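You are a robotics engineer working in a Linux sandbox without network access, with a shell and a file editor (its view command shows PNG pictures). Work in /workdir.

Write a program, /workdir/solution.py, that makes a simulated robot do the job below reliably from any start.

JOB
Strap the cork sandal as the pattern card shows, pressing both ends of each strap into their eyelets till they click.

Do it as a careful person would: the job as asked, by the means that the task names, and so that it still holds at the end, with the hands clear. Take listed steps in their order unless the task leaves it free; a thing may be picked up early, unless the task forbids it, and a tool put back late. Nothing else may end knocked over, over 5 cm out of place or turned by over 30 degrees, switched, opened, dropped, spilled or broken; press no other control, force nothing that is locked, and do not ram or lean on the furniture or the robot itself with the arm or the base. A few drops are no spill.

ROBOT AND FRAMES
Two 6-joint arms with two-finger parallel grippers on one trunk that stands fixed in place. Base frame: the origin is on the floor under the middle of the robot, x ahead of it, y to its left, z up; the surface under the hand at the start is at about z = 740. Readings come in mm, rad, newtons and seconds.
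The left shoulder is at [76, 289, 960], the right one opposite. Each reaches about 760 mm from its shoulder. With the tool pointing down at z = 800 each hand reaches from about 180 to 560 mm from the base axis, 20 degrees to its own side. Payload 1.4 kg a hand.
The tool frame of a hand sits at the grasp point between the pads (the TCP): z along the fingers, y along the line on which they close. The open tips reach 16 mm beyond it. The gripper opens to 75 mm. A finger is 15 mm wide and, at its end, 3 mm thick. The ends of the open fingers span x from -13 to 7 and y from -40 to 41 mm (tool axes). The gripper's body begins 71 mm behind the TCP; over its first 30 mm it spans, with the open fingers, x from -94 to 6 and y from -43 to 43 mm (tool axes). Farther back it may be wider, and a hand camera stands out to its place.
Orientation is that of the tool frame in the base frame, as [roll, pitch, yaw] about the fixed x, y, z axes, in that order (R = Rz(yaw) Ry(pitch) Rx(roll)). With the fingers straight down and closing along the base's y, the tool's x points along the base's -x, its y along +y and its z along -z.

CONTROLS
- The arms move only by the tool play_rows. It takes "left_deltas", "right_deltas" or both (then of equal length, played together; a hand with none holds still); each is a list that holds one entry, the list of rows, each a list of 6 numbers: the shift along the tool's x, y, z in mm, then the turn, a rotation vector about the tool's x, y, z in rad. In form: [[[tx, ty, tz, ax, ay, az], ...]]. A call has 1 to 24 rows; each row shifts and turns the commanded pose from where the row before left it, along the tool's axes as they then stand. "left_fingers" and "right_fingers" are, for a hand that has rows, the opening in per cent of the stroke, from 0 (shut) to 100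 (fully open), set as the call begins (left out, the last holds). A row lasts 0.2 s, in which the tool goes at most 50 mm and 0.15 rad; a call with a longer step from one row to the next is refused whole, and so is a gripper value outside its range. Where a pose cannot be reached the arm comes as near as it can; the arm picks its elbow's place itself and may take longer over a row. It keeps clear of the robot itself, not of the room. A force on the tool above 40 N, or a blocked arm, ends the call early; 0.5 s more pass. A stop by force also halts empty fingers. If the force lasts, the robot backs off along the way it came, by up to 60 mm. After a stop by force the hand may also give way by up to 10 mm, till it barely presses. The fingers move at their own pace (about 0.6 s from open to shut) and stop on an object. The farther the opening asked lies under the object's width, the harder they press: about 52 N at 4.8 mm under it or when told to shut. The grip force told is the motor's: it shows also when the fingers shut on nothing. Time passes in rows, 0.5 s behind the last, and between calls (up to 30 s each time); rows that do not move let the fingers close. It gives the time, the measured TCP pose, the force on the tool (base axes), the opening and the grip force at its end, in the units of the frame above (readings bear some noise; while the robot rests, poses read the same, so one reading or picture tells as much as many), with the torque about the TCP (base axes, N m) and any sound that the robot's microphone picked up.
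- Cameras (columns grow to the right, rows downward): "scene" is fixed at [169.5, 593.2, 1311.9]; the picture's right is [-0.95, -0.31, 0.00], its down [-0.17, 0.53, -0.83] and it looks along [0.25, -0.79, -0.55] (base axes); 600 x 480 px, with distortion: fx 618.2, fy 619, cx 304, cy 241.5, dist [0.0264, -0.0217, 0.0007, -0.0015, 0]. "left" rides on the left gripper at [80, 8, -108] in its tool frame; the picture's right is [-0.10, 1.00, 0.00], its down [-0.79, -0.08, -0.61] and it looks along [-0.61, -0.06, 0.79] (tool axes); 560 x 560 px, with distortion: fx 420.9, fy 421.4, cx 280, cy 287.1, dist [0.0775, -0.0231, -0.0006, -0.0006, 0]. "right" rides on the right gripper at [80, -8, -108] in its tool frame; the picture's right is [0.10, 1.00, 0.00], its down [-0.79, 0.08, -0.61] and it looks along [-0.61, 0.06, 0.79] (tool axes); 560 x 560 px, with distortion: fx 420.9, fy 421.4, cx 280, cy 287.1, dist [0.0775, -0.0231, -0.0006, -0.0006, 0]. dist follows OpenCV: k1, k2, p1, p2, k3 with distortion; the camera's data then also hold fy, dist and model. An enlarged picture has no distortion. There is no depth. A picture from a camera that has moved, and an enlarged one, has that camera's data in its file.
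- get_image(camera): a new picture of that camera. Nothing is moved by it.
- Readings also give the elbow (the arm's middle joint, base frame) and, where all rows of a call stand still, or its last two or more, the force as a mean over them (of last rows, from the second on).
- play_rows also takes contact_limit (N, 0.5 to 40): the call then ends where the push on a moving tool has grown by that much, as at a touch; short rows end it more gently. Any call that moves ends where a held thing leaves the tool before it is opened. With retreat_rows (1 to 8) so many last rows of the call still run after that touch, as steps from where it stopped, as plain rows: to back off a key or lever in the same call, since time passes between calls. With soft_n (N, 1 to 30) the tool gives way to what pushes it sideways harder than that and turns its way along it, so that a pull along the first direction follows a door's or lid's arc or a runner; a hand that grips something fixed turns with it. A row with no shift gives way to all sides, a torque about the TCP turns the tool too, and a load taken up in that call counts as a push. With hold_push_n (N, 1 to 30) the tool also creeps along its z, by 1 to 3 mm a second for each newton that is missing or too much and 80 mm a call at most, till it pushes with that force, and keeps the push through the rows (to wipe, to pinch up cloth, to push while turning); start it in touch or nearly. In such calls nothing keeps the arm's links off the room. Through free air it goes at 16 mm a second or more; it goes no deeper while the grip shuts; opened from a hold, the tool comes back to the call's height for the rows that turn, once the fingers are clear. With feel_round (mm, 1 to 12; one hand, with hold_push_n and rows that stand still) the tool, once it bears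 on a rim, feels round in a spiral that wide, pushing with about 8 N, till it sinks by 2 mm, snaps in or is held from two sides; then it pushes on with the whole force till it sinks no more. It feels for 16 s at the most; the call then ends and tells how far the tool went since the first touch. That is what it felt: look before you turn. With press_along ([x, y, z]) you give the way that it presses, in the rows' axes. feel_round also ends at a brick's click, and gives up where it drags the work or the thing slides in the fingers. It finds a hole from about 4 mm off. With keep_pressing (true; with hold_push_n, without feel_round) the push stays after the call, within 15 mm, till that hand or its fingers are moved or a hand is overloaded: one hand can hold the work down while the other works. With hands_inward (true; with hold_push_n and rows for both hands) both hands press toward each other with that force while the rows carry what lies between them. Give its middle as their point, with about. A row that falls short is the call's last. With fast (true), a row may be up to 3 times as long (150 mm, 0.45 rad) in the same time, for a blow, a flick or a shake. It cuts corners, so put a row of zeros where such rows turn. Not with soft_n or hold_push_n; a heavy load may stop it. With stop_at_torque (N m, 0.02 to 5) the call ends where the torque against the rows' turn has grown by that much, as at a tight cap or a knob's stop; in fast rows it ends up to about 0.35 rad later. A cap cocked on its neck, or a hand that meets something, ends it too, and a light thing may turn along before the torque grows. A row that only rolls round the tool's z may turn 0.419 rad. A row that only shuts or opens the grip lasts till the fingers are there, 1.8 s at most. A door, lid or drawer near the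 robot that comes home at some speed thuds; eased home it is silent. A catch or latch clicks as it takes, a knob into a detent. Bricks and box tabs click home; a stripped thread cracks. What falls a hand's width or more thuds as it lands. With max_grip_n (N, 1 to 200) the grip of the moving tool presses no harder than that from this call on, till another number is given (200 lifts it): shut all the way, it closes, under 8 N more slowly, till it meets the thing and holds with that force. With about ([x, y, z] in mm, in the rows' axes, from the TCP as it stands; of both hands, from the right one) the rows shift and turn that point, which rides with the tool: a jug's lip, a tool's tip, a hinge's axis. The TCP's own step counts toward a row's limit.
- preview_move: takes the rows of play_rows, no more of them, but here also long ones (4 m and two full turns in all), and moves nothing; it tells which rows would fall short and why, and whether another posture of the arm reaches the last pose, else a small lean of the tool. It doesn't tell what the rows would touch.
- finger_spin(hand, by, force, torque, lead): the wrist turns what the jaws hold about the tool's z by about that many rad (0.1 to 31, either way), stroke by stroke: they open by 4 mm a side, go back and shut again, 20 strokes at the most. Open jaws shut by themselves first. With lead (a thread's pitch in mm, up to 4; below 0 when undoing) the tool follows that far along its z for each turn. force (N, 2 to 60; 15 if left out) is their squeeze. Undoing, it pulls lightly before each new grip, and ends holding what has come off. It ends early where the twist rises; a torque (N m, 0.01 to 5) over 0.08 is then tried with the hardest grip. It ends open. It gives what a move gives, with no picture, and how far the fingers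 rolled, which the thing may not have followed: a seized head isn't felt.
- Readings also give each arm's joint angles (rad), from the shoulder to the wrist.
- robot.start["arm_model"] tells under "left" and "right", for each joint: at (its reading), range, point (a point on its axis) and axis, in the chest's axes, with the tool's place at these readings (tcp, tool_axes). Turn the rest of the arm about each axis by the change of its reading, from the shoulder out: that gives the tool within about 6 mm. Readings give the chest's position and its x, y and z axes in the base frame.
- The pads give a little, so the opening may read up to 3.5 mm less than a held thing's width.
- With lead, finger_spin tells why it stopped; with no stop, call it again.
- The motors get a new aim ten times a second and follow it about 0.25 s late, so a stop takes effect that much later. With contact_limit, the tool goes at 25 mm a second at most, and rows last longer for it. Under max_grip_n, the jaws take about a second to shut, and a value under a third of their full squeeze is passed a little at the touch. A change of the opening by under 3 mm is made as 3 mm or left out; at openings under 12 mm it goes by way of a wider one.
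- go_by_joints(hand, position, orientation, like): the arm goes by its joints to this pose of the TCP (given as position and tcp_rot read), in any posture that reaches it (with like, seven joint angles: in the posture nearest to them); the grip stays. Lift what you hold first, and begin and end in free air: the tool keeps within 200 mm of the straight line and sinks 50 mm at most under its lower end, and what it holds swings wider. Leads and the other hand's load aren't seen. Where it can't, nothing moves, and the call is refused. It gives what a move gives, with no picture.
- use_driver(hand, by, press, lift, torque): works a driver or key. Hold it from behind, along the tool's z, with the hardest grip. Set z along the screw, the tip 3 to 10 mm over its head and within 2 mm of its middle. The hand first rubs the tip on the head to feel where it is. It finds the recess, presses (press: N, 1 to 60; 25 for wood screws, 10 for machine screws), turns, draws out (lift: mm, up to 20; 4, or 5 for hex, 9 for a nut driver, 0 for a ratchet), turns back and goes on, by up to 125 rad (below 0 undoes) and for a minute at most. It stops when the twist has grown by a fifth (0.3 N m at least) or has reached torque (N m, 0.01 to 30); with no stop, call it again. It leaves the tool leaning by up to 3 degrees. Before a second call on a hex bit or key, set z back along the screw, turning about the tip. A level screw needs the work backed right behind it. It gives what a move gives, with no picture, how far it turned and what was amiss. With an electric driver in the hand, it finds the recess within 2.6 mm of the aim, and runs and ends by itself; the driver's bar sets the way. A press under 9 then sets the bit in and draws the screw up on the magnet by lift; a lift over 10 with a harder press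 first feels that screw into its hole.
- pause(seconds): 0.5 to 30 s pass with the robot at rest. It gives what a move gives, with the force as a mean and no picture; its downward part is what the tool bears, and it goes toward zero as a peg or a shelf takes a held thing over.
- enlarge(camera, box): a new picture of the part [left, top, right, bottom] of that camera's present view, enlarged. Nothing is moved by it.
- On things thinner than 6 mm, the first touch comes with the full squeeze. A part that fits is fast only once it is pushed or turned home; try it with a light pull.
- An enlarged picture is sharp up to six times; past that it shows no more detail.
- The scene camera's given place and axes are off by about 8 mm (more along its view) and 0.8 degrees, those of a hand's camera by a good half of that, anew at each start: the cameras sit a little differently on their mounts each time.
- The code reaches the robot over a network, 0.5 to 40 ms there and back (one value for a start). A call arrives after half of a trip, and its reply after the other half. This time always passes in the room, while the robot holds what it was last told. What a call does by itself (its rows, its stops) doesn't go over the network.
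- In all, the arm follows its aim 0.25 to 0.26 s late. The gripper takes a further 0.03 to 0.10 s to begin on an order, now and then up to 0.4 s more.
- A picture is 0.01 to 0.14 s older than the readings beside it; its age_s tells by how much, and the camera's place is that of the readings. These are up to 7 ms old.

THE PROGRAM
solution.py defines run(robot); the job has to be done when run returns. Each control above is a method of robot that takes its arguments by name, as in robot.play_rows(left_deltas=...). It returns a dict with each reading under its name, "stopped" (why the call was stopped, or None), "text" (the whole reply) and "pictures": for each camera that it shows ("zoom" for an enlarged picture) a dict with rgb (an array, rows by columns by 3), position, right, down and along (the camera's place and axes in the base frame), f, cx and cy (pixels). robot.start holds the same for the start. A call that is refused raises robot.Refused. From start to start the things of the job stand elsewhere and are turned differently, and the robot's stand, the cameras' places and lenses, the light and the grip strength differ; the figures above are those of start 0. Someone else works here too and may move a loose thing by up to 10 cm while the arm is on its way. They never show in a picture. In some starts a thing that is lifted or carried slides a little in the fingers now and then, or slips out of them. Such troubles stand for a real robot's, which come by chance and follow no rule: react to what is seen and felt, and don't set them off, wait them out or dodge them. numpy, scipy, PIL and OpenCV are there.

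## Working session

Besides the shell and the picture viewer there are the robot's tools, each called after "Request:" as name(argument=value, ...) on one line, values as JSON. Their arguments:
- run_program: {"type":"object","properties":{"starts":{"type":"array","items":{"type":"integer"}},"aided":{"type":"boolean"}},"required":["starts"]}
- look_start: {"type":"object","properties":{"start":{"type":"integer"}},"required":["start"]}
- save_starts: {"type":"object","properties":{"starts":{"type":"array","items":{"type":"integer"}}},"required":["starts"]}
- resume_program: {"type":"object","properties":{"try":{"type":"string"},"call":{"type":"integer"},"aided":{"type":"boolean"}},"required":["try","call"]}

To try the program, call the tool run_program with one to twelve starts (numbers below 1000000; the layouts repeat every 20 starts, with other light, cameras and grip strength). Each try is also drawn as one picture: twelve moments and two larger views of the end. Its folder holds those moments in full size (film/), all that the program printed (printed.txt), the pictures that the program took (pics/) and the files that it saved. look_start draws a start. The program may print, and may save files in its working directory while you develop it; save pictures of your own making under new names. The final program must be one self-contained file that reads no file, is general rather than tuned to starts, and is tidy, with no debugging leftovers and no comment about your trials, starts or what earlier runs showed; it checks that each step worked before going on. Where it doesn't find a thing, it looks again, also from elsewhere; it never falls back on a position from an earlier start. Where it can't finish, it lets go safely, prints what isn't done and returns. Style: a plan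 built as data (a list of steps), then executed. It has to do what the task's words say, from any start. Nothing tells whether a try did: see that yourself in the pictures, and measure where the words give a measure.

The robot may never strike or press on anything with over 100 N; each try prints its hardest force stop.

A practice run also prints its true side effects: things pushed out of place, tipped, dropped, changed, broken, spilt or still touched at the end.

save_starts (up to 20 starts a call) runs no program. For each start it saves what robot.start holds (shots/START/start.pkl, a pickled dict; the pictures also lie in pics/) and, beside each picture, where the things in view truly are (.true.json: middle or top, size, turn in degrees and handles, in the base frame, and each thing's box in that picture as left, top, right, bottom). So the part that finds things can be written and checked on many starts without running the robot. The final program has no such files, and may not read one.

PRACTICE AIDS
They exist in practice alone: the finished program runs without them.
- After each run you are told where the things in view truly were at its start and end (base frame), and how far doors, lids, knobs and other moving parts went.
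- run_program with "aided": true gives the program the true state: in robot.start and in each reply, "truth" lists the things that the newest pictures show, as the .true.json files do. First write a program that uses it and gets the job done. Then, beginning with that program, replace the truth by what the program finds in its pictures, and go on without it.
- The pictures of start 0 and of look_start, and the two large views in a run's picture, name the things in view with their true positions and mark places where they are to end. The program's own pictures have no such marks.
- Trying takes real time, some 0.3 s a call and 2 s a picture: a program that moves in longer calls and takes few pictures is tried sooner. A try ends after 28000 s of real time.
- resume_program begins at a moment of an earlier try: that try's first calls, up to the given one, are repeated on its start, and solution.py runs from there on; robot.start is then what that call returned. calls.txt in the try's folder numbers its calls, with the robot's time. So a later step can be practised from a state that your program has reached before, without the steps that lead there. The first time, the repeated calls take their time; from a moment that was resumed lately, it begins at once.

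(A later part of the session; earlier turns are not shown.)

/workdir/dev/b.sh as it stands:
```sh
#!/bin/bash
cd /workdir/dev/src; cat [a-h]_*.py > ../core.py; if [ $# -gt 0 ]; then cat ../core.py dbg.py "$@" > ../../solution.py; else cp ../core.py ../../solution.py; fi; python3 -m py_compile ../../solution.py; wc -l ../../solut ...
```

```bash
cd /workdir; cat dev/src/f_take.py
```

```text
# ------------------------------------------------------------------------------------------ taking an end

PAD_POINT = np.array([3.3, 0.0, 12.3])    # where a held barrel's axis crosses the pads, in tool axes
PAD_SETBACK = 8.0                         # and how far behind the end's middle that is
LYING = TABLE + 6


def hold(slant):
    """An end's pose in the tool's frame, with the pin turned from the fingers by the slant, away from the camera."""
    rotation = turn([0, -np.radians(slant), 0])
    return pose(rotation, PAD_POINT + PAD_SETBACK * rotation[:, 2])


def slant_of(held):
    return np.degrees(np.arctan2(-held[0, 2], held[2, 2]))


def upright(held, heading, place):
    """The tool pose with this heading that holds an end pin down, with its middle at a place."""
    roll = np.degrees(np.arcsin(held[1, 2]))
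    rotation = facing(heading, 0, roll) @ turn([0, np.radians(slant_of(held)), 0])
    return placing(rotation, held[:3, 3], place)


def tool_heading(tool):
    return heading_of(np.cross(tool[:3, 1], UP))


def easy_heading(arm, held):
    """The heading that keeps a hand with an upright end on its own side of the sole."""
    return arm.sign * (75 if slant_of(held) > 0 else -50)


def unease(arm, *tools):
    """A cost that grows as poses come near the limits of the arm."""
    margin = min(arm.margin(tool) for tool in tools)
    return 300 * max(0.3 - margin, 0) + 1000 * (margin < 0.04)


def refit(views, guess, doubt, swing):
    """Fits a loose end anew; its axis may turn by about swing (rad), but one that lies on the table stays level."""
    lying = guess[2, 3] < LYING + 5 and abs(guess[2, 2]) < 0.1

    def prior(end, _):
        return np.r_[(end[:3, 3] - guess[:3, 3]) / 4, (end[:3, 2] - guess[:3, 2]) / swing,
                     lying * end[2, 2] / 0.02, lying * (end[2, 3] - LYING) / 2]

    end, _, lengths = fit_end(views, guess, [doubt * np.eye(6, 2)] * len(views), prior, (4, 2.5, 1.5, 0.9),
                              swell=0.1 * (len(views) > 1))
    return pointing(end[:3, 2] * [1, 1, not lying], end[:3, 3]), min(np.mean(lengths), 1.4 * min(lengths))


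def find_ends(views, places):
    """The ends that all the views show near some places; with a single view, those that lie on the table."""
    ends, lying = [], len(views) == 1
    for place in places:
        end, score = search_end(views, place, lying)
        if score > 0.35:
            end, length = refit(views, end, 1.0, 0.2)
            if length > 24:
                ray = end[:3, 3] - views[0].frame[:3, 3]
                ends.append(shifted(end, lying * ray * (LYING - end[2, 3]) / ray[2]))
    return ends


def table_spots(view):
    """Where the brass patches that a view shows beside the jig would be if they were ends that lie on the table."""
    eye, spots, places = view.frame[:3, 3], brass_spots(view), []
    for ray in view.rays(spots) if len(spots) else []:
        passes = eye + np.outer(np.array([LYING, 16]) - eye[2], ray / min(ray[2], -0.5))
        if ray[2] < -0.5 and box_gap(passes[:, :2], *JIG[0, :, :2]).min() > 0:
            places.append(passes[0])
    return places


def survey(arm, target, radius, directions, avoid=()):
    """Looks at a target in one direction after another. Yields each pair of views and the loose ends in both."""
    def loose(place, pair):
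        return (np.linalg.norm(place - target) < radius and place[2] > LYING - 8 and card_gap(place) > 15
                and np.linalg.norm(place - list(EYELETS.values()), axis=1).min() > 8
                and min(view.apart(place, taken) for view in pair) > 22)

    taken = [EYELETS[name] + 7 * UP for name in arm.rig.filled] + [hand.end()[:3, 3] for hand in arm.rig.holders()]
    views, avoid = [], [*avoid, *(place - target for place in taken)]
    arm.fingers(STROKE, 1)
    for heading, dip in directions:
        avoid.append(look_from(arm, target, slanting(-arm.sign * heading, dip), 250, avoid))
        views.append(sight_sole(arm))
        for pair in ([earlier, views[-1]] for earlier in views[:-1]):
            yield pair, find_ends(pair, [place for place in crossings(*pair) if loose(place, pair)])


def backed_off(tool, distance=40):
    return tool @ pose(position=[0, 0, -distance])


def approach(end, held, distance):
    """The tool pose at a distance before a grasp: over an end that lies on the table, else back along the fingers."""
    tool = end @ inverse(held)
    return shifted(tool, (distance + 0.5) * UP) if end[2, 3] < LYING + 3 else backed_off(tool, distance)


def grasps(arm, end, slant):
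    """The ways in which a hand can take an end, as (cost, the end, its pose in the tool's frame)."""
    ways = []
    for spin, aside in itertools.product(range(0, 360, 6), (0, -3, 3) if end[2, 3] < 0 else (0,)):
        held = shifted(hold(slant), [0, aside, 0]) @ pose(turn(np.radians(spin) * UP))
        tools = end @ inverse(held), approach(end, held, 40)
        clear = min(clearance(tool, OPENING, max(CARD_FOOT, end[0, 3] + 25)) for tool in tools)
        if clear > 0 and unease(arm, *tools) < 1000 and min(body_gap(arm, apply(tool, HAND)) for tool in tools) > 0:
            veer = abs((tool_heading(tools[0]) - easy_heading(arm, held) + 180) % 360 - 180)
            failures = sum(np.linalg.norm(difference(tools[0], tool) * np.repeat([1, 60], 3)) < 40 for tool in arm.tried)
            ways.append((unease(arm, *tools) + crowding(arm, tools) + 15 * max(3 - clear, 0) + 3 * abs(aside)
                         + veer / 2 + 70 * abs(tools[0][2, 1]) + 80 * failures + 300 * (abs(slant) > 60), end, held))
    return ways


def grip(arm, ways):
    """Comes up to a loose end by the best of some ways, looks again as it does, and takes it by the barrel."""
    arm.fingers(OPENING, 1)
    for _, end, held in sorted(ways, key=lambda way: way[0])[:12]:
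        beyond = shifted(approach(end, held, -3), 8 * unit(arm.rig.other(arm).tool()[:3, 3] - end[:3, 3]))
        stops = route(arm, approach(end, held, 40), [beyond])
        if stops:
            break
    else:
        raise Trouble("no end of the strap is within reach")
    arm.tried.append(end @ inverse(held))
    follow(arm, stops)
    for distance, reach, within in (14, 12, 2), (4, 4, 1.2), (2, 4, 1.2), (1, 4, 1.2):
        close = arm.zoom(end[:3, 3], 20 + reach)
        fitted, length = refit([close], shifted(end, misplacement(close, end, reach)), 0.01, 0.08)
        if length < 20:
            raise Trouble("the strap's end is no longer where it was seen")
        moved = np.linalg.norm(fitted[:3, 3] - end[:3, 3])
        end = pose(turn(np.cross(end[:3, 2], fitted[:3, 2])) @ end[:3, :3], fitted[:3, 3])
        arm.move(approach(end, held, distance), step=6, within=within)
        if distance < 5 and moved < 3.5:
            break
    arm.move(approach(end, held, 0), step=2, tries=1)
    arm.fingers(0, 6)
    if not arm.on_barrel():
        raise Trouble("the fingers missed the barrel")
    held = inverse(arm.tool()) @ end
    arm.held, arm.tried = pose(hold(slant_of(held))[:3, :3], held[:3, 3] * [1, 0, 1]), []


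def release(arm):
    """Opens the fingers and draws them back."""
    arm.held = None
    arm.fingers(OPENING)
    if arm.tool()[2, 3] < 200:
        arm.move(backed_off(arm.tool(), 50), step=10, within=10, allowed=np.inf)


def lift(arm, height):
    """Raises a hand straight up to a height, or as near to it as the arm reaches."""
    tools = [shifted(arm.tool(), rise * UP) for rise in np.linspace(0, max(height - arm.tool()[2, 3], 0), 10)]
    tool = max(tools, key=lambda tool: tool[2, 3] - 1000 * (arm.margin(tool) < 0.02))
    arm.move(tool, step=18, tries=1, allowed=np.inf)


def lay_down(arm):
    """Draws a strap that hangs from a hand out along the table beside the jig, and lets go."""
    held, ways = hold(45) if arm.held is None else arm.held, []
    for heading, dip, y, spin in itertools.product((0, -15, 15, 180, 165, -165), range(0, 61, 15), (130, 170), (0, 1)):
        along = level(heading)
        place = np.array([-40, arm.sign * y, LYING + 6 + dip / 5]) + [80, 50, 0] * along
        tool = pointing(slanting(heading, dip), place) @ pose(turn(spin * np.pi * UP)) @ inverse(held)
        above = shifted(tool, 160 * UP - 50 * along)
        if clearance(tool, OPENING) > 4:
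            ways.append((unease(arm, above, tool) + crowding(arm, [tool]) + dip + 60 * abs(along[1]), above, tool))
    _, above, tool = min(ways, key=lambda way: way[0])
    lift(arm, 150)
    travel(arm, above, step=20, tries=1)
    arm.move(tool, step=12)
    release(arm)
    retire(arm)


def own_eyelet(arm, colour):
    """A strap's eyelet on the side of an arm."""
    return next(name for name in EYELETS if COLOUR[name] == colour and name[1] == arm.side[0].upper())


def plugged(rig, colour):
    return sum(COLOUR[name] == colour for name in rig.filled)


def lying_grasps(arm, colour):
    """Searches the table on a hand's side for a strap. An end near the card may be a printed one: two views tell."""
    ways, earlier = [], []
    arm.fingers(STROKE, 1)
    for x, y in (70, 140), (70, 220), (-80, 170), (0, 100), (0, 290), (140, 180):
        look_from(arm, np.array([x, y * arm.sign, TABLE]), -UP, 300)
        view = sight_sole(arm)
        ends = [end for end in find_ends([view], table_spots(view)) if strap_colour([view], end) == colour]
        ways += [way for end in ends for slant in (45, 90, -90) for way in grasps(arm, end, slant)
                 if card_gap(end[:3, 3]) > 0 or any(np.linalg.norm(end[:3, 3] - place) < 7 for place in earlier)]
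        earlier += [end[:3, 3] for end in ends]
        if any(way[0] < 150 for way in ways):
            break
    return ways


def stray_grasps(arm, colour):
    """Searches on and round the sole for a loose end of a strap, however it lies or hangs."""
    x, y, _ = EYELETS[own_eyelet(arm, colour)]
    for target in (x, 2.5 * y, 0), (x - 70, y, 0), (x + 50, 0, 0), (x, -3 * y, 0):
        for views, ends in survey(arm, np.array(target), 180, [(25, 50), (75, 50), (50, 25)]):
            ways = [way for end in ends if strap_colour(views, end) == colour
                    for slant in (-40, -20, 0, 20, 45) for way in grasps(arm, end, slant)]
            if ways:
                return ways
    return []


def fetch(arms, colour, searches):
    """The first hand that finds a loose end of a strap within its reach takes it."""
    for search, arm in itertools.product(searches, arms):
        if ways := search(arm, colour):
            grip(arm, ways)
            return arm
        retire(arm)
    raise Trouble("no loose end of it was found within reach")


def pick_up(rig, colour):
    """Takes an end of a strap from the table, with the hand on whose side it lies."""
    first = next(names[0] for strap, *names in PATTERN if strap == colour)
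    arms = sorted(rig.arms, key=lambda hand: own_eyelet(hand, colour) != first)
    lift(fetch(arms, colour, [lying_grasps, stray_grasps]), 130)


def role(arm):
    """What the slant of its hold makes a hand good for: to press its end first, or last, or only to hand it over."""
    slant = slant_of(arm.held)
    return "none" if abs(slant) > 60 else "first" if slant > 30 else "last"


def hanging_grasps(arm, end, above):
    """The ways to take an end that hangs from the other hand's end above, so that the cord passes the gripper."""
    dip, bearing = 90 - degrees_between(end[:3, 2], -UP), heading_of(above - end[:3, 3])
    slant = -40 - 0.75 * np.clip(dip - 72, 0, 12)
    options = [(45, 0)] if role(arm.rig.other(arm)) == "last" else [(slant, 0), (max(slant - 6, -51), 30)]
    return [(cost + extra + 2 * max(degrees_between(level(tool_heading(end @ inverse(held))),
                                                    -np.sign(option) * level(bearing)) - 25, 0), end, held)
            for option, extra in options for cost, _, held in grasps(arm, end, option)]


def let_hang(arm, colour):
    """Lets a strap hang free beside the sole. Gives a tool pose to offer it from, and the free end's likely pose then.

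    If it can, the hand holds its end pin down and, by tipping it on the way, makes the cord arch over to one side.
    """
    drop, heading = STRAP_DROP[colour], easy_heading(arm, arm.held)
    if role(arm) != "first":
        lift(arm, drop + 80)
        aside = arm.end()[:3, 3] + 90 * unit(arm.tool()[:3, 2] * [0.5, 0.5, 0] - arm.end()[:3, 2] * [1, 1, 0])
        return arm.tool(), pointing(-UP, aside - (drop + 60 * (1 + arm.end()[2, 2])) * UP)
    aside = np.array([-30, arm.sign * 130, max(drop + 75, 150)])
    stops = [pose(facing(heading, tilt), aside) for tilt in range(-30, 31, 5)]
    stops = [stop for stop in stops if arm.margin(stop) > 0.08]
    for stop in stops[:1] + stops[-1:]:
        travel(arm, stop, step=25, tries=1)
    return (upright(arm.held, heading, aside),
            pointing(slanting(heading + 180, 50 + 0.32 * drop), aside - 96 * level(heading) - drop * UP))


def present(arm, tool, free):
    """Shifts and swings a hand from a pose to where the other can best take the free end; gives that end's pose."""
    dangle, ways = inverse(tool) @ free, []
    for x, y, z, swing in itertools.product(range(-120, 1, 30), (-70, -40, -10), (55, 75), range(0, 360, 10)):
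        place = np.array([x, arm.sign * y, z])
        offer = placing(turn(np.radians(swing) * UP) @ tool[:3, :3], dangle[:3, 3], place)
        bearing = arm.sign * heading_of((offer @ arm.held)[:3, 3] - place)
        ways.append((unease(arm, offer) + abs(bearing - (110 if role(arm) == "last" else 75)) / 2 + abs(x + 60) / 5
                     + abs(y + 40) / 5 + abs(z - 75) / 2 + 3 * max(50 - cord_gap(arm.rig, place[None]), 0), offer))
    ways = [(cost + min([way[0] for way in hanging_grasps(arm.rig.other(arm), offer @ dangle, offer[:3, 3])],
                        default=1000), offer) for cost, offer in sorted(ways, key=lambda way: way[0])[:25]]
    travel(arm, *(offer for _, offer in sorted(ways, key=lambda way: way[0])[:5]), step=25, tries=1)
    return arm.tool() @ dangle


def take_over(rig, colour):
    """Takes the end that hangs from the other hand or, if it was lost later, from its eyelet."""
    if plugged(rig, colour):
        arms = sorted(rig.arms, key=lambda hand: own_eyelet(hand, colour) in rig.filled)
        return lift(fetch(arms, colour, [stray_grasps]), 50)
    holder, = rig.holders()
    arm, (tool, end) = rig.other(holder), let_hang(holder, colour)
    for _ in range(4):
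        likely = present(holder, tool, end)
        sights = survey(arm, likely[:3, 3], 150, [(25, 22), (55, 22), (40, 0), (0, 10), (75, 30)], [likely[:3, 2]])
        tool, end = holder.tool(), next((end for _, ends in sights for end in ends if end[2, 3] > 0), None)
        if end is None:
            raise Trouble("its free end was not found")
        if np.linalg.norm(end[:3, 3] - likely[:3, 3]) < 45 and degrees_between(end[:3, 2], likely[:3, 2]) < 20:
            grip(arm, hanging_grasps(arm, end, tool[:3, 3]))
            if role(holder) == "none":
                release(holder)
                retire(holder)
            return
        retire(arm)
    raise Trouble("its free end did not keep still")
```

```bash
cd /workdir; cat dev/src/g_press.py dev/src/h_run.py; cat dev/src/dbg.py dev/src/x4.py; dev/b.sh x4.py
```

```text
# ------------------------------------------------------------------------------------- pressing an end in

STIFFNESS = np.array([300, 260, 200, 12, 12, 12.0])    # of the joints, in N m for each rad
GIVE = np.array([0, 0, 0, 0.01, 0.016, 0])             # what they give that the motors don't read, in rad for each N m
ENTERED = 3.5                                          # a pin that is this deep is surely in its hole
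SEATED = 10.3                                          # and one that is this deep is home


def over(arm, heading, name, height, shift=(0, 0, 0)):
    """The tool pose that holds the pin upright with its tip at a height over an eyelet."""
    return upright(arm.held, heading, EYELETS[name] + shift + (height + PIN_TIP[2]) * UP)


def tip_offset(arm, name):
    """Where the held pin's tip is, seen from the middle of an eyelet."""
    return apply(arm.end(), PIN_TIP) - EYELETS[name]


def entered(arm, name):
    offset = tip_offset(arm, name)
    return offset[2] < -ENTERED and np.linalg.norm(offset[:2]) < 6


def stance(arm, name):
    """The heading with which a hand best presses its end into an eyelet."""
    def cost(heading):
        home = over(arm, heading, name, HOME - PIN_TIP[2])
        tools = home, shifted(home, 25 * UP), backed_off(home)
        return (unease(arm, *tools) + crowding(arm, tools, rest_pose(arm.rig.other(arm)))
                + 0.5 * abs(heading - easy_heading(arm, arm.held)))

    return min(range(-120, 121, 3), key=cost)


def escort_pose(arm, name, lead, avoid=()):
    """Where a hand keeps its end while the other, from the pose lead, presses into an eyelet.

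    There the cord is slack, the eyelet is in sight (in no direction to avoid), and the way to its partner is free.
    """
    eyelet, ways = EYELETS[name], []
    sights = eyelet + np.outer([0, 12, 25], UP)
    for bearing, distance, height in itertools.product(range(-50, 51, 10), (0.4, 0.45), (0.22, 0.28)):
        place = eyelet + STRAP_LENGTH[COLOUR[name]] * (height * UP - distance * level(tool_heading(lead) + bearing))
        path = np.linspace(place, EYELETS[PARTNER[name]] + 30 * UP, 12)
        hindrance = 8 * max(15 - cord_gap(arm.rig, np.vstack([path, path - 13 * UP])), 0) + abs(bearing) / 3
        for veer in range(-63, 64, 7):
            tool = upright(arm.held, easy_heading(arm, arm.held) + veer, place)
            eye = tool @ arm.eye()
            rays, direction = apply(inverse(eye), sights), eyelet - eye[:3, 3]
            if (np.abs(rays[:, :2]) < 0.54 * rays[:, 2:]).all() and arm.margin(tool) > 0.05:
                lines = np.linspace(sights, eye[:3, 3], 40)[6:32].reshape(-1, 3)
                sight = min(hand_gap(apply(inverse(tool), lines), arm.gap()).min(), cord_gap(arm.rig, lines) + 5,
                            end_gap(apply(inverse(tool @ arm.held), lines)).min())
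                aside = abs((heading_of(direction) - tool_heading(lead) + 90) % 180 - 90)
                wrap = degrees_between(level(tool_heading(tool)), (eyelet - place) * [1, 1, 0])
                ways.append((unease(arm, tool) + crowding(arm, [tool], lead) + 15 * max(14 - sight, 0) + hindrance
                             + max(45 - aside, 0) / 2 + 3 * max(wrap - 50, 0) + sameness(direction, avoid), tool))
    if not ways:
        raise Trouble(f"the {arm.side} hand has no place beside eyelet {name}")
    return min(ways, key=lambda way: way[0])[1]


def watch(arm, name, heading, avoid=()):
    """Takes the other hand to where its camera has the arm's eyelet in sight."""
    other = arm.rig.other(arm)
    if other.held is None:
        other.fingers(STROKE, 1)
        look_from(other, EYELETS[name], slanting(heading - other.sign * 70, 30), 260, avoid)
    else:
        carry(arm.rig, {other: escort_pose(other, name, over(arm, heading, name, 0), avoid)})


def measure_end(views, guess, doubt, hands, ends, names):
    """Fits a held end to the pictures of its own hand and of the other, and both pictures to the eyelets in them.

    The end may sit by doubt (mm) elsewhere in its hand. The hands (each a tool pose and an opening) and other ends
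    may be in the way. Gives what fit_end gives, and the number of eyelets in each view.
    """
    def carried(frame, index):
        return views[index].frame @ inverse(given[index]) @ frame

    def capped(view, point):
        return view.apart(point, apply(carried(guess, 0), -PIN_TIP)) < 4

    def unclear(view, points):
        eye = view.frame[:3, 3]
        lines = sight_lines(points, eye)
        fingers = np.min([hand_gap(apply(inverse(carried(tool, index)), lines), gap)
                          for index, (tool, gap) in enumerate(hands)], axis=(0, -1))
        behind = eye + (points - eye) * eye[2] / (eye[2] - points[:, 2:])
        rings = np.linalg.norm(behind[:, None] - list(EYELETS.values()), axis=-1).min(axis=1)
        metal = view.apart(points, [apply(end, [0, 0, z]) for end in ends for z in (-9, -3, 3, 8)])
        return (fingers < 1) | (rings < RING + 1) | (metal < 7.5) | (points[:, 2] < 1) | (view is own and from_behind)

    def prior(end, frames):
        held, back = inverse(frames[0] @ inverse(given[0]) @ hands[0][0]) @ end, apply(end, -PIN_TIP)
        off_cap = [] if cap is None else (own.project(back, frames[0]) - own.project(cap)) / own.scale(cap) / 0.15
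        return np.r_[(held[:3, 3] - before[:3, 3] * [1, 0, 1]) / [doubt, 0.4, doubt],
                     (held[:3, 2] - before[:3, 2]) / 0.02, off_cap]

    own, given, before = views[0], [view.frame for view in views], inverse(hands[0][0]) @ guess
    counts, _, leeways = zip(*(register(view, names, 7, (2.5, 0.008), capped) for view in views))
    start = carried(guess, 0)
    from_behind = degrees_between(start[:3, 3] - own.frame[:3, 3], start[:3, 2]) < 35
    cap = find_cap(own, apply(start, -PIN_TIP), 2 * doubt) if from_behind else None
    fits = []
    for slide in np.array([(0, 0, 0), (0, 0, 2), (0, 0, -2), (1.6, 0, 0), (-1.6, 0, 0)]) * doubt:
        fits.append(fit_end(views, start @ pose(position=slide), leeways, prior, (3.5, 2, 1.2, 0.8), unclear, 0.05))
        if fits[-1][2][1] > 30:
            break
    return *max(fits, key=lambda fit: sum(fit[2])), counts


def sight_end(arm, name, heading, doubt):
    """Learns from the pictures of both hands where a held end is; the other hand moves until it sees it well."""
    rig, other, seen = arm.rig, arm.rig.other(arm), []
    for _ in range(4):
        if seen:
            watch(arm, name, heading, seen)
        middle = (arm.end()[:3, 3] + EYELETS[name]) / 2
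        views = [arm.zoom(middle, 65), other.zoom(middle, 30)]
        given = [view.frame for view in views]
        ends = [pointing(-UP, EYELETS[filled] + HOME * UP) for filled in rig.filled]
        ends += [hand.end() for hand in rig.holders() if hand is other]
        hands = [(hand.tool(), hand.gap()) for hand in (arm, other)]
        end, frames, lengths, counts = measure_end(views, arm.end(), doubt, hands, ends, rig.empty_eyelets())
        if lengths[1] > 18 and counts[1]:
            for hand, frame, before in zip((arm, other), frames, given):
                hand.correct(apply(frame @ inverse(before), end[:3, 3]) - end[:3, 3])
            arm.held = inverse(arm.tool()) @ end
            return
        seen.append(EYELETS[name] - views[1].frame[:3, 3])
    raise Trouble(f"the end over eyelet {name} was not seen well")


def steer(arm, target, within):
    """Brings the pin's tip to where it is in the target pose, as closely as the sticking joints allow."""
    tip = apply(arm.held, PIN_TIP)
    for _ in range(5):
        arm.move(target, step=8, tries=1)
        if np.linalg.norm((apply(arm.tool(), tip) - apply(target, tip)) * [1, 1, 0.4]) < within:
            return


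def peck(arm, name, heading, short):
    """Comes down on an eyelet in a zigzag, aiming short by so much: the tip slides ahead when it touches."""
    ahead = -np.sign(slant_of(arm.held)) * level(heading)
    for _ in range(3):
        steer(arm, over(arm, heading, name, 3, -short * ahead), 0.6)
        sight_end(arm, name, heading, 1)
        miss = tip_offset(arm, name) + short * ahead
        if np.linalg.norm(miss[:2]) < 0.9:
            break
    swings = np.array([0, 0, 0, 0, 1, -1, 1, -1, 1, -1, 0])[:, None] * 1.5 * np.cross(UP, ahead)
    shifts = swings - np.linspace(0, 1, len(swings))[:, None] * (miss + 4 * UP)
    postures = [arm.solve(shifted(arm.tool(), shift)) for shift in shifts]
    arm.rig.play({arm: np.vstack([rows_along(arm.chain, a, b, 1) for a, b in zip(postures, postures[1:])])})


def press(arm, name, heading, least):
    """Pushes straight down ever harder, till the pin proves to miss or has snapped and borne the least force (N)."""
    rig, after = arm.rig, 0
    axes = arm.chain.forward(arm.solve(over(arm, heading, name, tip_offset(arm, name)[2])))[0][:3, :3]
    command, force = arm.joints(), np.array(arm.read("force"))
    for push in np.r_[4:27:1.5, 27, 27]:
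        jacobian, lack = arm.chain.jacobian(arm.joints()), push * UP - force
        bend = jacobian @ (GIVE * jacobian[2] * push)
        step = np.r_[-0.4 * lack[:2], -np.clip(0.6 * lack[2], 0, 3), 0, 0, 0]
        righting = np.r_[0, 0, 0, 0.5 * rotvec(turn(-bend[3:]) @ axes @ arm.read_pose()[:3, :3].T)]
        goal = command + jacobian.T @ step / STIFFNESS + np.linalg.solve(jacobian, righting)
        rig.play({arm: np.vstack([rows_along(arm.chain, command, goal, 1), np.zeros((3, 6))])})
        command, force = goal, np.array(arm.read("mean force"))
        after += rig.snapped
        offset = tip_offset(arm, name) + 1000 * bend[:3] * force[2] / push
        missed, astray = push > 11 and offset[2] > -ENTERED, np.linalg.norm(offset * [2.5, 2.5, 1]) > 25
        if after > 2 and push > least or missed or astray:
            break
    for share in (0.5, 1):
        goal = command + share * (arm.joints() - command)
        rig.play({arm: rows_along(arm.chain, command, goal, 3)})
        command = goal


def shift_grip(arm, name, heading):
    """Takes an end that stands in its eyelet anew, so high up that the fingers can't meet the sole."""
    middle = EYELETS[name] + max(arm.end()[2, 3], HOME) * UP
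    slant, arm.held = slant_of(arm.held), None
    for rise in (2, 0, -2):
        held = hold(slant) @ pose(position=[0, 0, rise])
        arm.fingers(OPENING)
        arm.move(upright(held, heading, middle), within=1.5, tries=5)
        arm.fingers(0, 6)
        if arm.on_barrel():
            arm.held = inverse(arm.tool()) @ pose(arm.tool()[:3, :3] @ held[:3, :3], middle)
            return
    raise Trouble(f"the end in eyelet {name} could not be taken anew")


def plug(arm, name, heading):
    """Presses the held end into an eyelet and lets go. A pin that has entered stays in: it would lift the sole."""
    rig = arm.rig
    rig.snapped = False
    try:
        for short in (0.7, 0.7, 2.2, -0.8, 3.7, -2.3):
            if not entered(arm, name):
                if (height := tip_offset(arm, name)[2]) < 3:
                    arm.move(shifted(arm.tool(), (6 - height) * UP), tries=1)
                sight_end(arm, name, heading, 2.5)
                peck(arm, name, heading, short)
            else:
                shift_grip(arm, name, heading)
            press(arm, name, heading, 15)
            if rig.snapped:
                break
        else:
            raise Trouble(f"it did not snap into eyelet {name}")
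        if tip_offset(arm, name)[2] > -SEATED:
            shift_grip(arm, name, heading)
            press(arm, name, heading, 20)
    finally:
        if rig.snapped:
            rig.filled.add(name)
            release(arm)


def press_first(rig, colour):
    """Both hands carry the strap down to the sole, and the one that picked it up presses its end in."""
    arm = max(rig.arms, key=lambda hand: slant_of(hand.held))
    other, name = rig.other(arm), own_eyelet(arm, colour)
    heading = stance(arm, name)
    if not entered(arm, name):
        targets = {arm: over(arm, heading, name, 10, 20 * level(heading)),
                   other: escort_pose(other, name, over(arm, heading, name, 0))}
        rise = {arm: 20 + rig.cords()[:, 2].max(initial=20), other: rig.cords()[:, 2].max(initial=20)}
        carry(rig, {hand: shifted(targets[hand], rise[hand] * UP) for hand in rig.arms})
        carry(rig, targets)
    plug(arm, name, heading)
    retire(arm)


def press_last(rig, colour):
    """Presses the other end in while the free hand watches."""
    arm, = rig.holders()
    name, = [name for name in rig.empty_eyelets() if COLOUR[name] == colour]
    heading = stance(arm, name)
    if not entered(arm, name):
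        carry(rig, {arm: over(arm, heading, name, 22)})
        arm.move(over(arm, heading, name, 10), step=12)
        watch(arm, name, heading)
    plug(arm, name, heading)
    retire(rig.other(arm))
    retire(arm)


# ---------------------------------------------------------------------------------------------- the plan

Step = collections.namedtuple("Step", "title action arguments goal")


def secured(rig, colour):
    """How many ends of the strap that is being worked on are in an eyelet or in a hand."""
    return plugged(rig, colour) + len(rig.holders())


def strap_steps(colour):
    return [Step(f"pick up the {colour} strap", pick_up, [colour], lambda rig: secured(rig, colour) >= 1),
            Step(f"take the {colour} strap's other end", take_over, [colour], lambda rig: secured(rig, colour) >= 2),
            Step(f"press the {colour} strap's first end in", press_first, [colour],
                 lambda rig: plugged(rig, colour) >= 1),
            Step(f"press the {colour} strap's other end in", press_last, [colour],
                 lambda rig: plugged(rig, colour) == 2)]


PLAN = [Step("find the sole", locate_sole, [], lambda rig: rig.located),
        Step("calibrate the left hand", calibrate, ["left"], lambda rig: rig.arm("left").calibrated),
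        Step("calibrate the right hand", calibrate, ["right"], lambda rig: rig.arm("right").calibrated),
        *(step for colour, *_ in PATTERN for step in strap_steps(colour))]
TRIES = 6


def regroup(rig):
    """Takes the hands that hold no end out of the way; one that has caught a slipping strap lays it down."""
    for arm in rig.arms:
        if arm.held is None and rig.located:
            if 2 < arm.gap() < 13 and arm.tool()[2, 3] > 60 and not rig.holders() and len(rig.filled) % 2 == 0:
                lay_down(arm)
            release(arm)
            retire(arm)


def half_in(rig):
    """Whether a held end stands in an eyelet."""
    return any(entered(arm, name) for arm in rig.holders() for name in rig.empty_eyelets())


def give_up_hold(rig):
    """One hand lets its end go; if nothing else holds the strap, it lays it down."""
    if rig.holders():
        arm = max(rig.holders(), key=lambda hand: slant_of(hand.held))
        if len(rig.holders()) == 1 and len(rig.filled) % 2 == 0 and not half_in(rig):
            lay_down(arm)
        arm.held = None
    regroup(rig)


def attempt(title, action, rig, *arguments):
    """Runs an action, and says so if it does not work."""
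    try:
        action(rig, *arguments)
        return True
    except (Trouble, rig.robot.Refused) as trouble:
        print(f"Could not {title}: {trouble}")
        return False


def run(robot):
    """Works at the first step whose goal is not met. Every second failure of a step leads to a new grasp."""
    rig, failures = Rig(robot), collections.Counter()
    while steps := [step for step in PLAN if not step.goal(rig)]:
        step = steps[0]
        if attempt(step.title, step.action, rig, *step.arguments):
            continue
        failures[step.title] += 1
        if failures[step.title] == TRIES:
            for _ in rig.arms:
                attempt("let go", give_up_hold, rig)
            print("Not done:", ", ".join(f"eyelet {name} ({COLOUR[name]})" for name in rig.empty_eyelets()))
            return
        attempt("clear the hands", regroup if failures[step.title] % 2 or half_in(rig) else give_up_hold, rig)
    print("All straps are in.")


# ---- development wrapper
import pickle, time, traceback
np.set_printoptions(precision=2, suppress=True, linewidth=200)
LOG = []; DUMP = []
class Spy:
    def __init__(s, robot):
        s.r = robot; s.start = robot.start; s.Refused = robot.Refused; s.n = 0; s.truth = robot.start.get('truth'); LOG.append(('start', {}, robot.start))
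    def __getattr__(s, name):
        def call(**k):
            o = getattr(s.r, name)(**k); s.n += 1; LOG.append((name, k, o))
            if name in ('get_image', 'enlarge'): s.truth = o.get('truth')
            x = [l for l in o['text'].split('\n') if not l.startswith(('left', 'right', 'chest', 't:', 'truth', 'stops so', 'hardest'))]
            if x and x != ['heard: snap'] and name == 'play_rows': tr('   [%d]' % s.n, x)
            return o
        return call
SPY = [None]
def plain(v):
    if isinstance(v, View): return dict(view=True, rgb=np.clip(v.rgb,0,255).astype(np.uint8), frame=v.frame.copy(), focal=v.focal, centre=v.centre, dist=v.dist)
    if isinstance(v, (list, tuple)): return [plain(x) for x in v]
    if isinstance(v, Arm): return v.side
    if isinstance(v, Rig) or callable(v): return None
    if type(v).__name__ == 'End': return dict(end=True, **v.__dict__)
    return v.copy() if isinstance(v, np.ndarray) else v
def dumped(name):
    f = globals()[name]
    def g(*a, **k):
        rec = dict(name=name, args=plain(a), kw={x:plain(y) for x,y in k.items()}, n=SPY[0].n, truth=SPY[0].truth); DUMP.append(rec)
        r = f(*a, **k); rec['out'] = plain(r); return r
    globals()[name] = g
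def finish():
    slim = [(n, k, {a: b for a, b in o.items() if a != 'pictures' or n == 'start'}) for n, k, o in LOG]
    pickle.dump(slim, open('log.pkl', 'wb')); pickle.dump(DUMP, open('dump.pkl', 'wb'))
def STATE(rig):
    DUMP.append(dict(name='state',n=SPY[0].n,filled=set(rig.filled),arms={a.side:dict(base=a.base,errors=a.errors.copy(),gains=a.gains.copy(),tip_sights=plain(a.tip_sights),mount=a.mount,held=a.held,sole_sights=list(a.sole_sights)) for a in rig.arms}))
TRACE=open('trace.txt','w')
def tr(*a): print(*a,file=TRACE,flush=True)
for n in ('find_ends','refit','measure_end'): dumped(n)
def tru(rig,colour=''):
    B=[np.array(t['centre']) for _,_,o in LOG for t in (o.get('truth') or []) if t['name']=='cork sandal sole']
    return [(np.array(t['centre'])-B[0]-[0,0,12],t.get('tilt')) for t in rig.robot.truth or [] if t['name'].endswith(colour+' strap end')] if B else []
RIG=[None]
_measure=measure_end
def measure_end(views,guess,*a):
    o=_measure(views,guess,*a); e=o[0]; T=sorted(tru(RIG[0]),key=lambda t:np.linalg.norm(t[0]-e[:3,3]))[:1]
    name=min(EYELETS,key=lambda k:np.linalg.norm(EYELETS[k]-e[:3,3])); tip=lambda e:(apply(e,PIN_TIP)-EYELETS[name]).round(1)
    tr(' ',SPY[0].n,name,'pred',tip(guess),'tip',tip(e),np.degrees(e[:2,2]).round(),np.array(o[2]).round(),np.array(o[3]),*[((t[0]-EYELETS[name]-13*UP).round(1).tolist(),t[1]) for t in T]); return o
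_press=press
def press(arm,name,h,least):
    a=tip_offset(arm,name); n=SPY[0].n; _press(arm,name,h,least)
    tr(' ',SPY[0].n,'press',name,least,arm.rig.snapped,SPY[0].n-n,a.round(1),tip_offset(arm,name).round(1))
def off(arm): return (hold(slant_of(arm.held))[:3,:3].T@(arm.held[:3,3]-hold(slant_of(arm.held))[:3,3])).round(1)
def wrap(step):
    def act(rig,*a):
        RIG[0]=rig
        try: step.action(rig,*a)
        except Exception as e: tr('FAILED',e); raise
        finally:
            STATE(rig); tr(SPY[0].n,step.title,[(h.side,h.gap(),round(slant_of(h.held)),off(h).tolist()) for h in rig.holders()],'t',rig.reading['t'],round(time.process_time()))
    return step._replace(action=act)
PLAN=[wrap(s) for s in PLAN]
_run=run
def run(robot):
    SPY[0]=Spy(robot)
    try: _run(SPY[0])
    except Exception: traceback.print_exc()
    print(SPY[0].n,'calls'); finish()
1766 ../../solution.py
```

Request:
run_program(starts=[55,56,57,58,59,40,67,71], aided=true)

```text
start 55: the program ran to its end; ended at 711 s after 589 calls; force stops 0; side effects: none; picture: runs/040_start55/film.png
truly, at the start (base frame, mm): red strap middle [364.0, -93.0, 744.0]; red strap end middle [285.0, -92.0, 746.0], turned -91.0 degrees; red strap end middle [443.0, -94.0, 746.0], turned -91.0 degrees; white strap middle [386.0, 245.0, 744.0]; white strap end middle [299.0, 232.0, 746.0], turned -81.0 degrees; white strap end middle [473.0, 260.0, 746.0], turned -81.0 degrees; green strap middle [344.0, -156.0, 744.0]; green strap end middle [248.0, -134.0, 746.0], turned -102.0 degrees; green strap end middle [440.0, -176.0, 746.0], turned -102.0 degrees; black strap middle [437.0, 156.0, 743.0]; black strap end middle [327.0, 148.0, 746.0], turned -86.0 degrees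; black strap end middle [548.0, 165.0, 746.0], turned -86.0 degrees; heel tip middle [296.0, 314.0, 762.0], turned 180.0 degrees; heel plate middle [374.0, 314.0, 759.0], turned 180.0 degrees; block heel middle [449.0, 314.0, 764.0], turned 180.0 degrees; cork sandal sole middle [385.0, 31.0, 760.0], turned 0.0 degrees
truly, at the end (base frame, mm): red strap middle [441.0, 32.0, 811.0]; red strap end middle [458.0, 66.0, 775.0], turned -117.0 degrees; red strap end middle [414.0, -3.0, 775.0], turned -158.0 degrees; white strap middle [439.0, 31.0, 819.0]; white strap end middle [458.0, 1.0, 775.0], turned -44.0 degrees; white strap end middle [414.0, 63.0, 775.0], turned 21.0 degrees; green strap middle [371.0, 34.0, 826.0]; green strap end middle [369.0, 48.0, 775.0], turned -138.0 degrees; green strap end middle [370.0, 5.0, 775.0], turned -149.0 degrees; black strap middle [314.0, 18.0, 831.0]; black strap end middle [315.0, 9.0, 775.0], turned -31.0 degrees; black strap end middle [315.0, 51.0, 775.0], turned -3.0 degrees; cork filler middle [307.0, 402.0, 759.0], turned -180.0 degrees; heel plate middle [374.0, 314.0, 759.0], turned 180.0 degrees; stretcher handle middle [200.0, -388.0, 766.0], turned 90.0 degrees; parts board middle [375.0, 362.0, 752.0], turned -90.0 degrees
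All straps are in.
589 calls

start 56: the program ran to its end; ended at 755 s after 606 calls; force stops 0; side effects: none; picture: runs/040_start56/film.png
truly, at the start (base frame, mm): red strap middle [405.0, -178.0, 744.0]; red strap end middle [327.0, -174.0, 746.0], turned -93.0 degrees; red strap end middle [484.0, -182.0, 746.0], turned -93.0 degrees; white strap middle [410.0, 107.0, 744.0]; white strap end middle [331.0, 68.0, 746.0], turned -64.0 degrees; white strap end middle [489.0, 146.0, 746.0], turned -64.0 degrees; green strap middle [395.0, -269.0, 744.0]; green strap end middle [299.0, -291.0, 746.0], turned -77.0 degrees; green strap end middle [490.0, -246.0, 746.0], turned -77.0 degrees; black strap middle [389.0, 28.0, 743.0]; black strap end middle [280.0, 43.0, 746.0], turned -98.0 degrees; black strap end middle [499.0, 13.0, 746.0], turned -98.0 degrees; heel tip middle [296.0, 214.0, 762.0], turned 180.0 degrees; cork sandal sole middle [385.0, -69.0, 760.0], turned 0.0 degrees; heel plate middle [374.0, 214.0, 759.0], turned 180.0 degrees; block heel middle [449.0, 214.0, 764.0], turned 180.0 degrees
truly, at the end (base frame, mm): red strap middle [441.0, -67.0, 813.0]; red strap end middle [458.0, -34.0, 775.0], turned -153.0 degrees; red strap end middle [415.0, -102.0, 776.0], turned -160.0 degrees; white strap middle [439.0, -69.0, 818.0]; white strap end middle [459.0, -99.0, 775.0], turned -40.0 degrees; white strap end middle [414.0, -37.0, 775.0], turned -3.0 degrees; green strap middle [375.0, -67.0, 826.0]; green strap end middle [370.0, -52.0, 775.0], turned -151.0 degrees; green strap end middle [370.0, -94.0, 775.0], turned -154.0 degrees; black strap middle [314.0, -81.0, 831.0]; black strap end middle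 [316.0, -90.0, 775.0], turned -51.0 degrees; black strap end middle [316.0, -48.0, 775.0], turned -16.0 degrees; unsoled court shoe middle [375.0, 421.0, 830.0], turned -180.0 degrees; cork filler middle [307.0, 302.0, 759.0], turned -180.0 degrees; heel tip middle [296.0, 214.0, 762.0], turned 180.0 degrees; parts board middle [375.0, 262.0, 752.0], turned -90.0 degrees
All straps are in.
606 calls

start 57: the program ran to its end; ended at 728 s after 583 calls; force stops 0; side effects: none; picture: runs/040_start57/film.png
truly, at the start (base frame, mm): red strap middle [359.0, -177.0, 744.0]; red strap end middle [281.0, -164.0, 746.0], turned -100.0 degrees; red strap end middle [437.0, -190.0, 746.0], turned -99.0 degrees; white strap middle [488.0, 76.0, 745.0]; white strap end middle [423.0, 17.0, 746.0], turned -47.0 degrees; white strap end middle [555.0, 133.0, 746.0], turned -50.0 degrees; green strap middle [388.0, -285.0, 744.0]; green strap end middle [293.0, -261.0, 746.0], turned -103.0 degrees; green strap end middle [483.0, -306.0, 746.0], turned -103.0 degrees; black strap middle [397.0, 63.0, 743.0]; black strap end middle [300.0, 116.0, 746.0], turned -118.0 degrees; black strap end middle [495.0, 12.0, 746.0], turned -117.0 degrees; unsoled court shoe middle [375.0, 421.0, 830.0], turned -180.0 degrees; leather sole middle [375.0, 545.0, 782.0], turned -180.0 degrees; cork filler middle [307.0, 302.0, 759.0], turned -180.0 degrees; cork sandal sole middle [385.0, -69.0, 760.0], turned 0.0 degrees
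truly, at the end (base frame, mm): red strap middle [440.0, -69.0, 811.0]; red strap end middle [458.0, -35.0, 775.0], turned -159.0 degrees; red strap end middle [414.0, -103.0, 775.0], turned -159.0 degrees; white strap middle [438.0, -70.0, 818.0]; white strap end middle [458.0, -101.0, 775.0], turned -32.0 degrees; white strap end middle [414.0, -38.0, 775.0], turned -2.0 degrees; green strap middle [375.0, -70.0, 826.0]; green strap end middle [369.0, -53.0, 775.0], turned -149.0 degrees; green strap end middle [370.0, -95.0, 775.0], turned -157.0 degrees; black strap middle [315.0, -81.0, 831.0]; black strap end middle [315.0, -91.0, 775.0], turned -62.0 degrees; black strap end middle [316.0, -49.0, 775.0], turned -12.0 degrees; unsoled court shoe middle [375.0, 421.0, 830.0], turned -180.0 degrees; cork filler middle [307.0, 302.0, 759.0], turned -180.0 degrees; heel tip middle [296.0, 214.0, 762.0], turned 180.0 degrees; parts board middle [375.0, 262.0, 752.0], turned -90.0 degrees
All straps are in.
583 calls

start 58: the program ran to its end; ended at 688 s after 559 calls; force stops 0; side effects: none; picture: runs/040_start58/film.png
truly, at the start (base frame, mm): red strap middle [429.0, -49.0, 744.0]; red strap end middle [350.0, -48.0, 746.0], turned -91.0 degrees; red strap end middle [508.0, -50.0, 746.0], turned -91.0 degrees; white strap middle [443.0, 210.0, 744.0]; white strap end middle [356.0, 199.0, 746.0], turned -82.0 degrees; white strap end middle [530.0, 223.0, 746.0], turned -82.0 degrees; green strap middle [470.0, -159.0, 744.0]; green strap end middle [379.0, -194.0, 746.0], turned -68.0 degrees; green strap end middle [561.0, -122.0, 746.0], turned -68.0 degrees; black strap middle [418.0, 154.0, 743.0]; black strap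 end middle [308.0, 171.0, 746.0], turned -99.0 degrees; black strap end middle [527.0, 138.0, 746.0], turned -99.0 degrees; stretcher handle middle [250.0, -388.0, 766.0], turned 90.0 degrees; cone spindle middle [250.0, -526.0, 766.0], turned 90.0 degrees; spindle rest middle [250.0, -490.0, 752.0], turned -90.0 degrees; heel tip middle [346.0, 314.0, 762.0], turned -180.0 degrees
truly, at the end (base frame, mm): red strap middle [490.0, 32.0, 811.0]; red strap end middle [508.0, 66.0, 775.0], turned -155.0 degrees; red strap end middle [464.0, -3.0, 775.0], turned -160.0 degrees; white strap middle [489.0, 31.0, 818.0]; white strap end middle [508.0, 1.0, 775.0], turned -38.0 degrees; white strap end middle [464.0, 63.0, 775.0], turned 10.0 degrees; green strap middle [425.0, 31.0, 826.0]; green strap end middle [419.0, 47.0, 775.0], turned -132.0 degrees; green strap end middle [420.0, 5.0, 775.0], turned -159.0 degrees; black strap middle [365.0, 18.0, 831.0]; black strap end middle [365.0, 9.0, 775.0], turned -32.0 degrees; black strap end middle [365.0, 51.0, 775.0], turned -4.0 degrees; heel tip middle [346.0, 314.0, 762.0], turned -180.0 degrees; stretcher handle middle [250.0, -388.0, 766.0], turned 90.0 degrees; cork filler middle [357.0, 402.0, 759.0], turned -180.0 degrees; heel plate middle [424.0, 314.0, 759.0], turned -180.0 degrees
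All straps are in.
559 calls

start 59: the program ran to its end; ended at 703 s after 581 calls; force stops 0; side effects: none; picture: runs/040_start59/film.png
truly, at the start (base frame, mm): red strap middle [428.0, -234.0, 744.0]; red strap end middle [350.0, -247.0, 746.0], turned -80.0 degrees; red strap end middle [505.0, -220.0, 746.0], turned -80.0 degrees; white strap middle [446.0, 51.0, 744.0]; white strap end middle [359.0, 40.0, 746.0], turned -83.0 degrees; white strap end middle [533.0, 63.0, 746.0], turned -83.0 degrees; green strap middle [452.0, -315.0, 744.0]; green strap end middle [360.0, -349.0, 746.0], turned -70.0 degrees; green strap end middle [544.0, -281.0, 746.0], turned -70.0 degrees; black strap middle [413.0, -15.0, 743.0]; black strap end middle [306.0, -44.0, 746.0], turned -75.0 degrees; black strap end middle [520.0, 14.0, 746.0], turned -75.0 degrees; heel tip middle [346.0, 164.0, 762.0], turned 180.0 degrees; cork sandal sole middle [435.0, -119.0, 760.0], turned 0.0 degrees; heel plate middle [424.0, 164.0, 759.0], turned 180.0 degrees; cork filler middle [357.0, 252.0, 759.0], turned -180.0 degrees
truly, at the end (base frame, mm): red strap middle [490.0, -118.0, 811.0]; red strap end middle [508.0, -85.0, 775.0], turned -155.0 degrees; red strap end middle [464.0, -153.0, 775.0], turned -161.0 degrees; white strap middle [490.0, -120.0, 818.0]; white strap end middle [508.0, -150.0, 775.0], turned -46.0 degrees; white strap end middle [464.0, -87.0, 775.0], turned -3.0 degrees; green strap middle [424.0, -118.0, 826.0]; green strap end middle [419.0, -103.0, 775.0], turned -140.0 degrees; green strap end middle [420.0, -145.0, 775.0], turned -160.0 degrees; black strap middle [364.0, -130.0, 831.0]; black strap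 end middle [365.0, -141.0, 775.0], turned -58.0 degrees; black strap end middle [366.0, -98.0, 775.0], turned -17.0 degrees; unsoled court shoe middle [425.0, 371.0, 830.0], turned -180.0 degrees; cork filler middle [357.0, 252.0, 759.0], turned -180.0 degrees; heel tip middle [346.0, 164.0, 762.0], turned 180.0 degrees; leather sole middle [425.0, 495.0, 782.0], turned -180.0 degrees
All straps are in.
581 calls

start 40: the program ran to its end; ended at 774 s after 650 calls; force stops 0; side effects: none; picture: runs/040_start40/film.png
truly, at the start (base frame, mm): red strap middle [291.0, -170.0, 744.0]; red strap end middle [215.0, -192.0, 746.0], turned -73.0 degrees; red strap end middle [366.0, -147.0, 746.0], turned -73.0 degrees; white strap middle [290.0, 94.0, 744.0]; white strap end middle [203.0, 106.0, 746.0], turned -98.0 degrees; white strap end middle [378.0, 82.0, 746.0], turned -98.0 degrees; green strap middle [424.0, -238.0, 744.0]; green strap end middle [326.0, -235.0, 746.0], turned -92.0 degrees; green strap end middle [522.0, -240.0, 746.0], turned -92.0 degrees; black strap middle [317.0, 39.0, 743.0]; black strap end middle [211.0, 6.0, 746.0], turned -73.0 degrees; black strap end middle [422.0, 72.0, 746.0], turned -73.0 degrees; cork sandal sole middle [335.0, -69.0, 760.0], turned 0.0 degrees; heel tip middle [246.0, 214.0, 762.0], turned 180.0 degrees; heel plate middle [324.0, 214.0, 759.0], turned 180.0 degrees; block heel middle [399.0, 214.0, 764.0], turned 180.0 degrees
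truly, at the end (base frame, mm): red strap middle [391.0, -68.0, 811.0]; red strap end middle [408.0, -34.0, 775.0], turned -153.0 degrees; red strap end middle [365.0, -103.0, 775.0], turned -165.0 degrees; white strap middle [389.0, -69.0, 818.0]; white strap end middle [408.0, -100.0, 775.0], turned -76.0 degrees; white strap end middle [364.0, -37.0, 775.0], turned -9.0 degrees; green strap middle [323.0, -68.0, 826.0]; green strap end middle [320.0, -53.0, 775.0], turned -173.0 degrees; green strap end middle [320.0, -95.0, 775.0], turned -156.0 degrees; black strap middle [262.0, -78.0, 832.0]; black strap end middle [266.0, -91.0, 775.0], turned -38.0 degrees; black strap end middle [266.0, -49.0, 775.0], turned -22.0 degrees; parts board middle [325.0, 262.0, 752.0], turned -90.0 degrees; heel block middle [370.0, -430.0, 762.0], turned -90.0 degrees; heel tip middle [246.0, 214.0, 762.0], turned 180.0 degrees; heel plate middle [324.0, 214.0, 759.0], turned 180.0 degrees
All straps are in.
650 calls

start 67: the program ran to its end; ended at 740 s after 597 calls; force stops 0; side effects: none; picture: runs/040_start67/film.png
truly, at the start (base frame, mm): red strap middle [356.0, -61.0, 744.0]; red strap end middle [279.0, -43.0, 746.0], turned -103.0 degrees; red strap end middle [433.0, -78.0, 746.0], turned -103.0 degrees; white strap middle [371.0, 199.0, 746.0]; white strap end middle [297.0, 151.0, 746.0], turned -50.0 degrees; white strap end middle [450.0, 237.0, 746.0], turned -65.0 degrees; green strap middle [320.0, -122.0, 744.0]; green strap end middle [223.0, -115.0, 746.0], turned -94.0 degrees; green strap end middle [418.0, -127.0, 746.0], turned -94.0 degrees; black strap middle [345.0, 181.0, 743.0]; black strap end middle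 [234.0, 185.0, 746.0], turned -92.0 degrees; black strap end middle [455.0, 181.0, 746.0], turned -88.0 degrees; cork sandal sole middle [335.0, 31.0, 760.0], turned 0.0 degrees; heel tip middle [246.0, 314.0, 762.0], turned -180.0 degrees; heel plate middle [324.0, 314.0, 759.0], turned -180.0 degrees; pattern card middle [566.0, 73.0, 860.0], turned -92.0 degrees
truly, at the end (base frame, mm): red strap middle [390.0, 33.0, 811.0]; red strap end middle [408.0, 66.0, 775.0], turned -153.0 degrees; red strap end middle [365.0, -2.0, 775.0], turned -161.0 degrees; white strap middle [386.0, 31.0, 818.0]; white strap end middle [409.0, 1.0, 775.0], turned 40.0 degrees; white strap end middle [364.0, 63.0, 775.0], turned -75.0 degrees; green strap middle [322.0, 34.0, 826.0]; green strap end middle [319.0, 48.0, 775.0], turned -135.0 degrees; green strap end middle [320.0, 5.0, 775.0], turned -161.0 degrees; black strap middle [263.0, 18.0, 831.0]; black strap end middle [266.0, 9.0, 775.0], turned -9.0 degrees; black strap end middle [265.0, 51.0, 775.0], turned -7.0 degrees; heel tip middle [246.0, 314.0, 762.0], turned -180.0 degrees; heel plate middle [324.0, 314.0, 759.0], turned -180.0 degrees; cork filler middle [257.0, 402.0, 759.0], turned -180.0 degrees; unsoled court shoe middle [325.0, 521.0, 830.0], turned -180.0 degrees
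All straps are in.
597 calls

start 71: the program ran to its end; ended at 739 s after 603 calls; force stops 0; side effects: none; picture: runs/040_start71/film.png
truly, at the start (base frame, mm): red strap middle [363.0, -178.0, 746.0]; red strap end middle [289.0, -206.0, 746.0], turned -67.0 degrees; red strap end middle [437.0, -151.0, 746.0], turned -70.0 degrees; white strap middle [365.0, 97.0, 745.0]; white strap end middle [293.0, 46.0, 746.0], turned -53.0 degrees; white strap end middle [439.0, 144.0, 746.0], turned -59.0 degrees; green strap middle [318.0, -187.0, 743.0]; green strap end middle [221.0, -175.0, 746.0], turned -96.0 degrees; green strap end middle [415.0, -199.0, 746.0], turned -97.0 degrees; black strap middle [332.0, 63.0, 743.0]; black strap end middle [222.0, 74.0, 746.0], turned -94.0 degrees; black strap end middle [441.0, 51.0, 746.0], turned -97.0 degrees; cork sandal sole middle [335.0, -69.0, 760.0], turned 0.0 degrees; heel tip middle [246.0, 214.0, 762.0], turned 180.0 degrees; heel block middle [370.0, -430.0, 762.0], turned -90.0 degrees; heel plate middle [324.0, 214.0, 759.0], turned 180.0 degrees
truly, at the end (base frame, mm): red strap middle [391.0, -69.0, 811.0]; red strap end middle [409.0, -36.0, 775.0], turned -134.0 degrees; red strap end middle [365.0, -104.0, 775.0], turned 177.0 degrees; white strap middle [390.0, -71.0, 818.0]; white strap end middle [409.0, -101.0, 775.0], turned -47.0 degrees; white strap end middle [365.0, -38.0, 775.0], turned -8.0 degrees; green strap middle [322.0, -66.0, 825.0]; green strap end middle [320.0, -53.0, 775.0], turned -149.0 degrees; green strap end middle [320.0, -96.0, 775.0], turned -176.0 degrees; black strap middle [261.0, -78.0, 832.0]; black strap end middle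 [266.0, -91.0, 775.0], turned -37.0 degrees; black strap end middle [266.0, -49.0, 775.0], turned -24.0 degrees; unsoled court shoe middle [325.0, 421.0, 830.0], turned -180.0 degrees; cork filler middle [257.0, 302.0, 759.0], turned -180.0 degrees; rubber tread middle [387.0, 302.0, 760.0], turned -180.0 degrees; heel tip middle [246.0, 214.0, 762.0], turned 180.0 degrees
All straps are in.
603 calls
```

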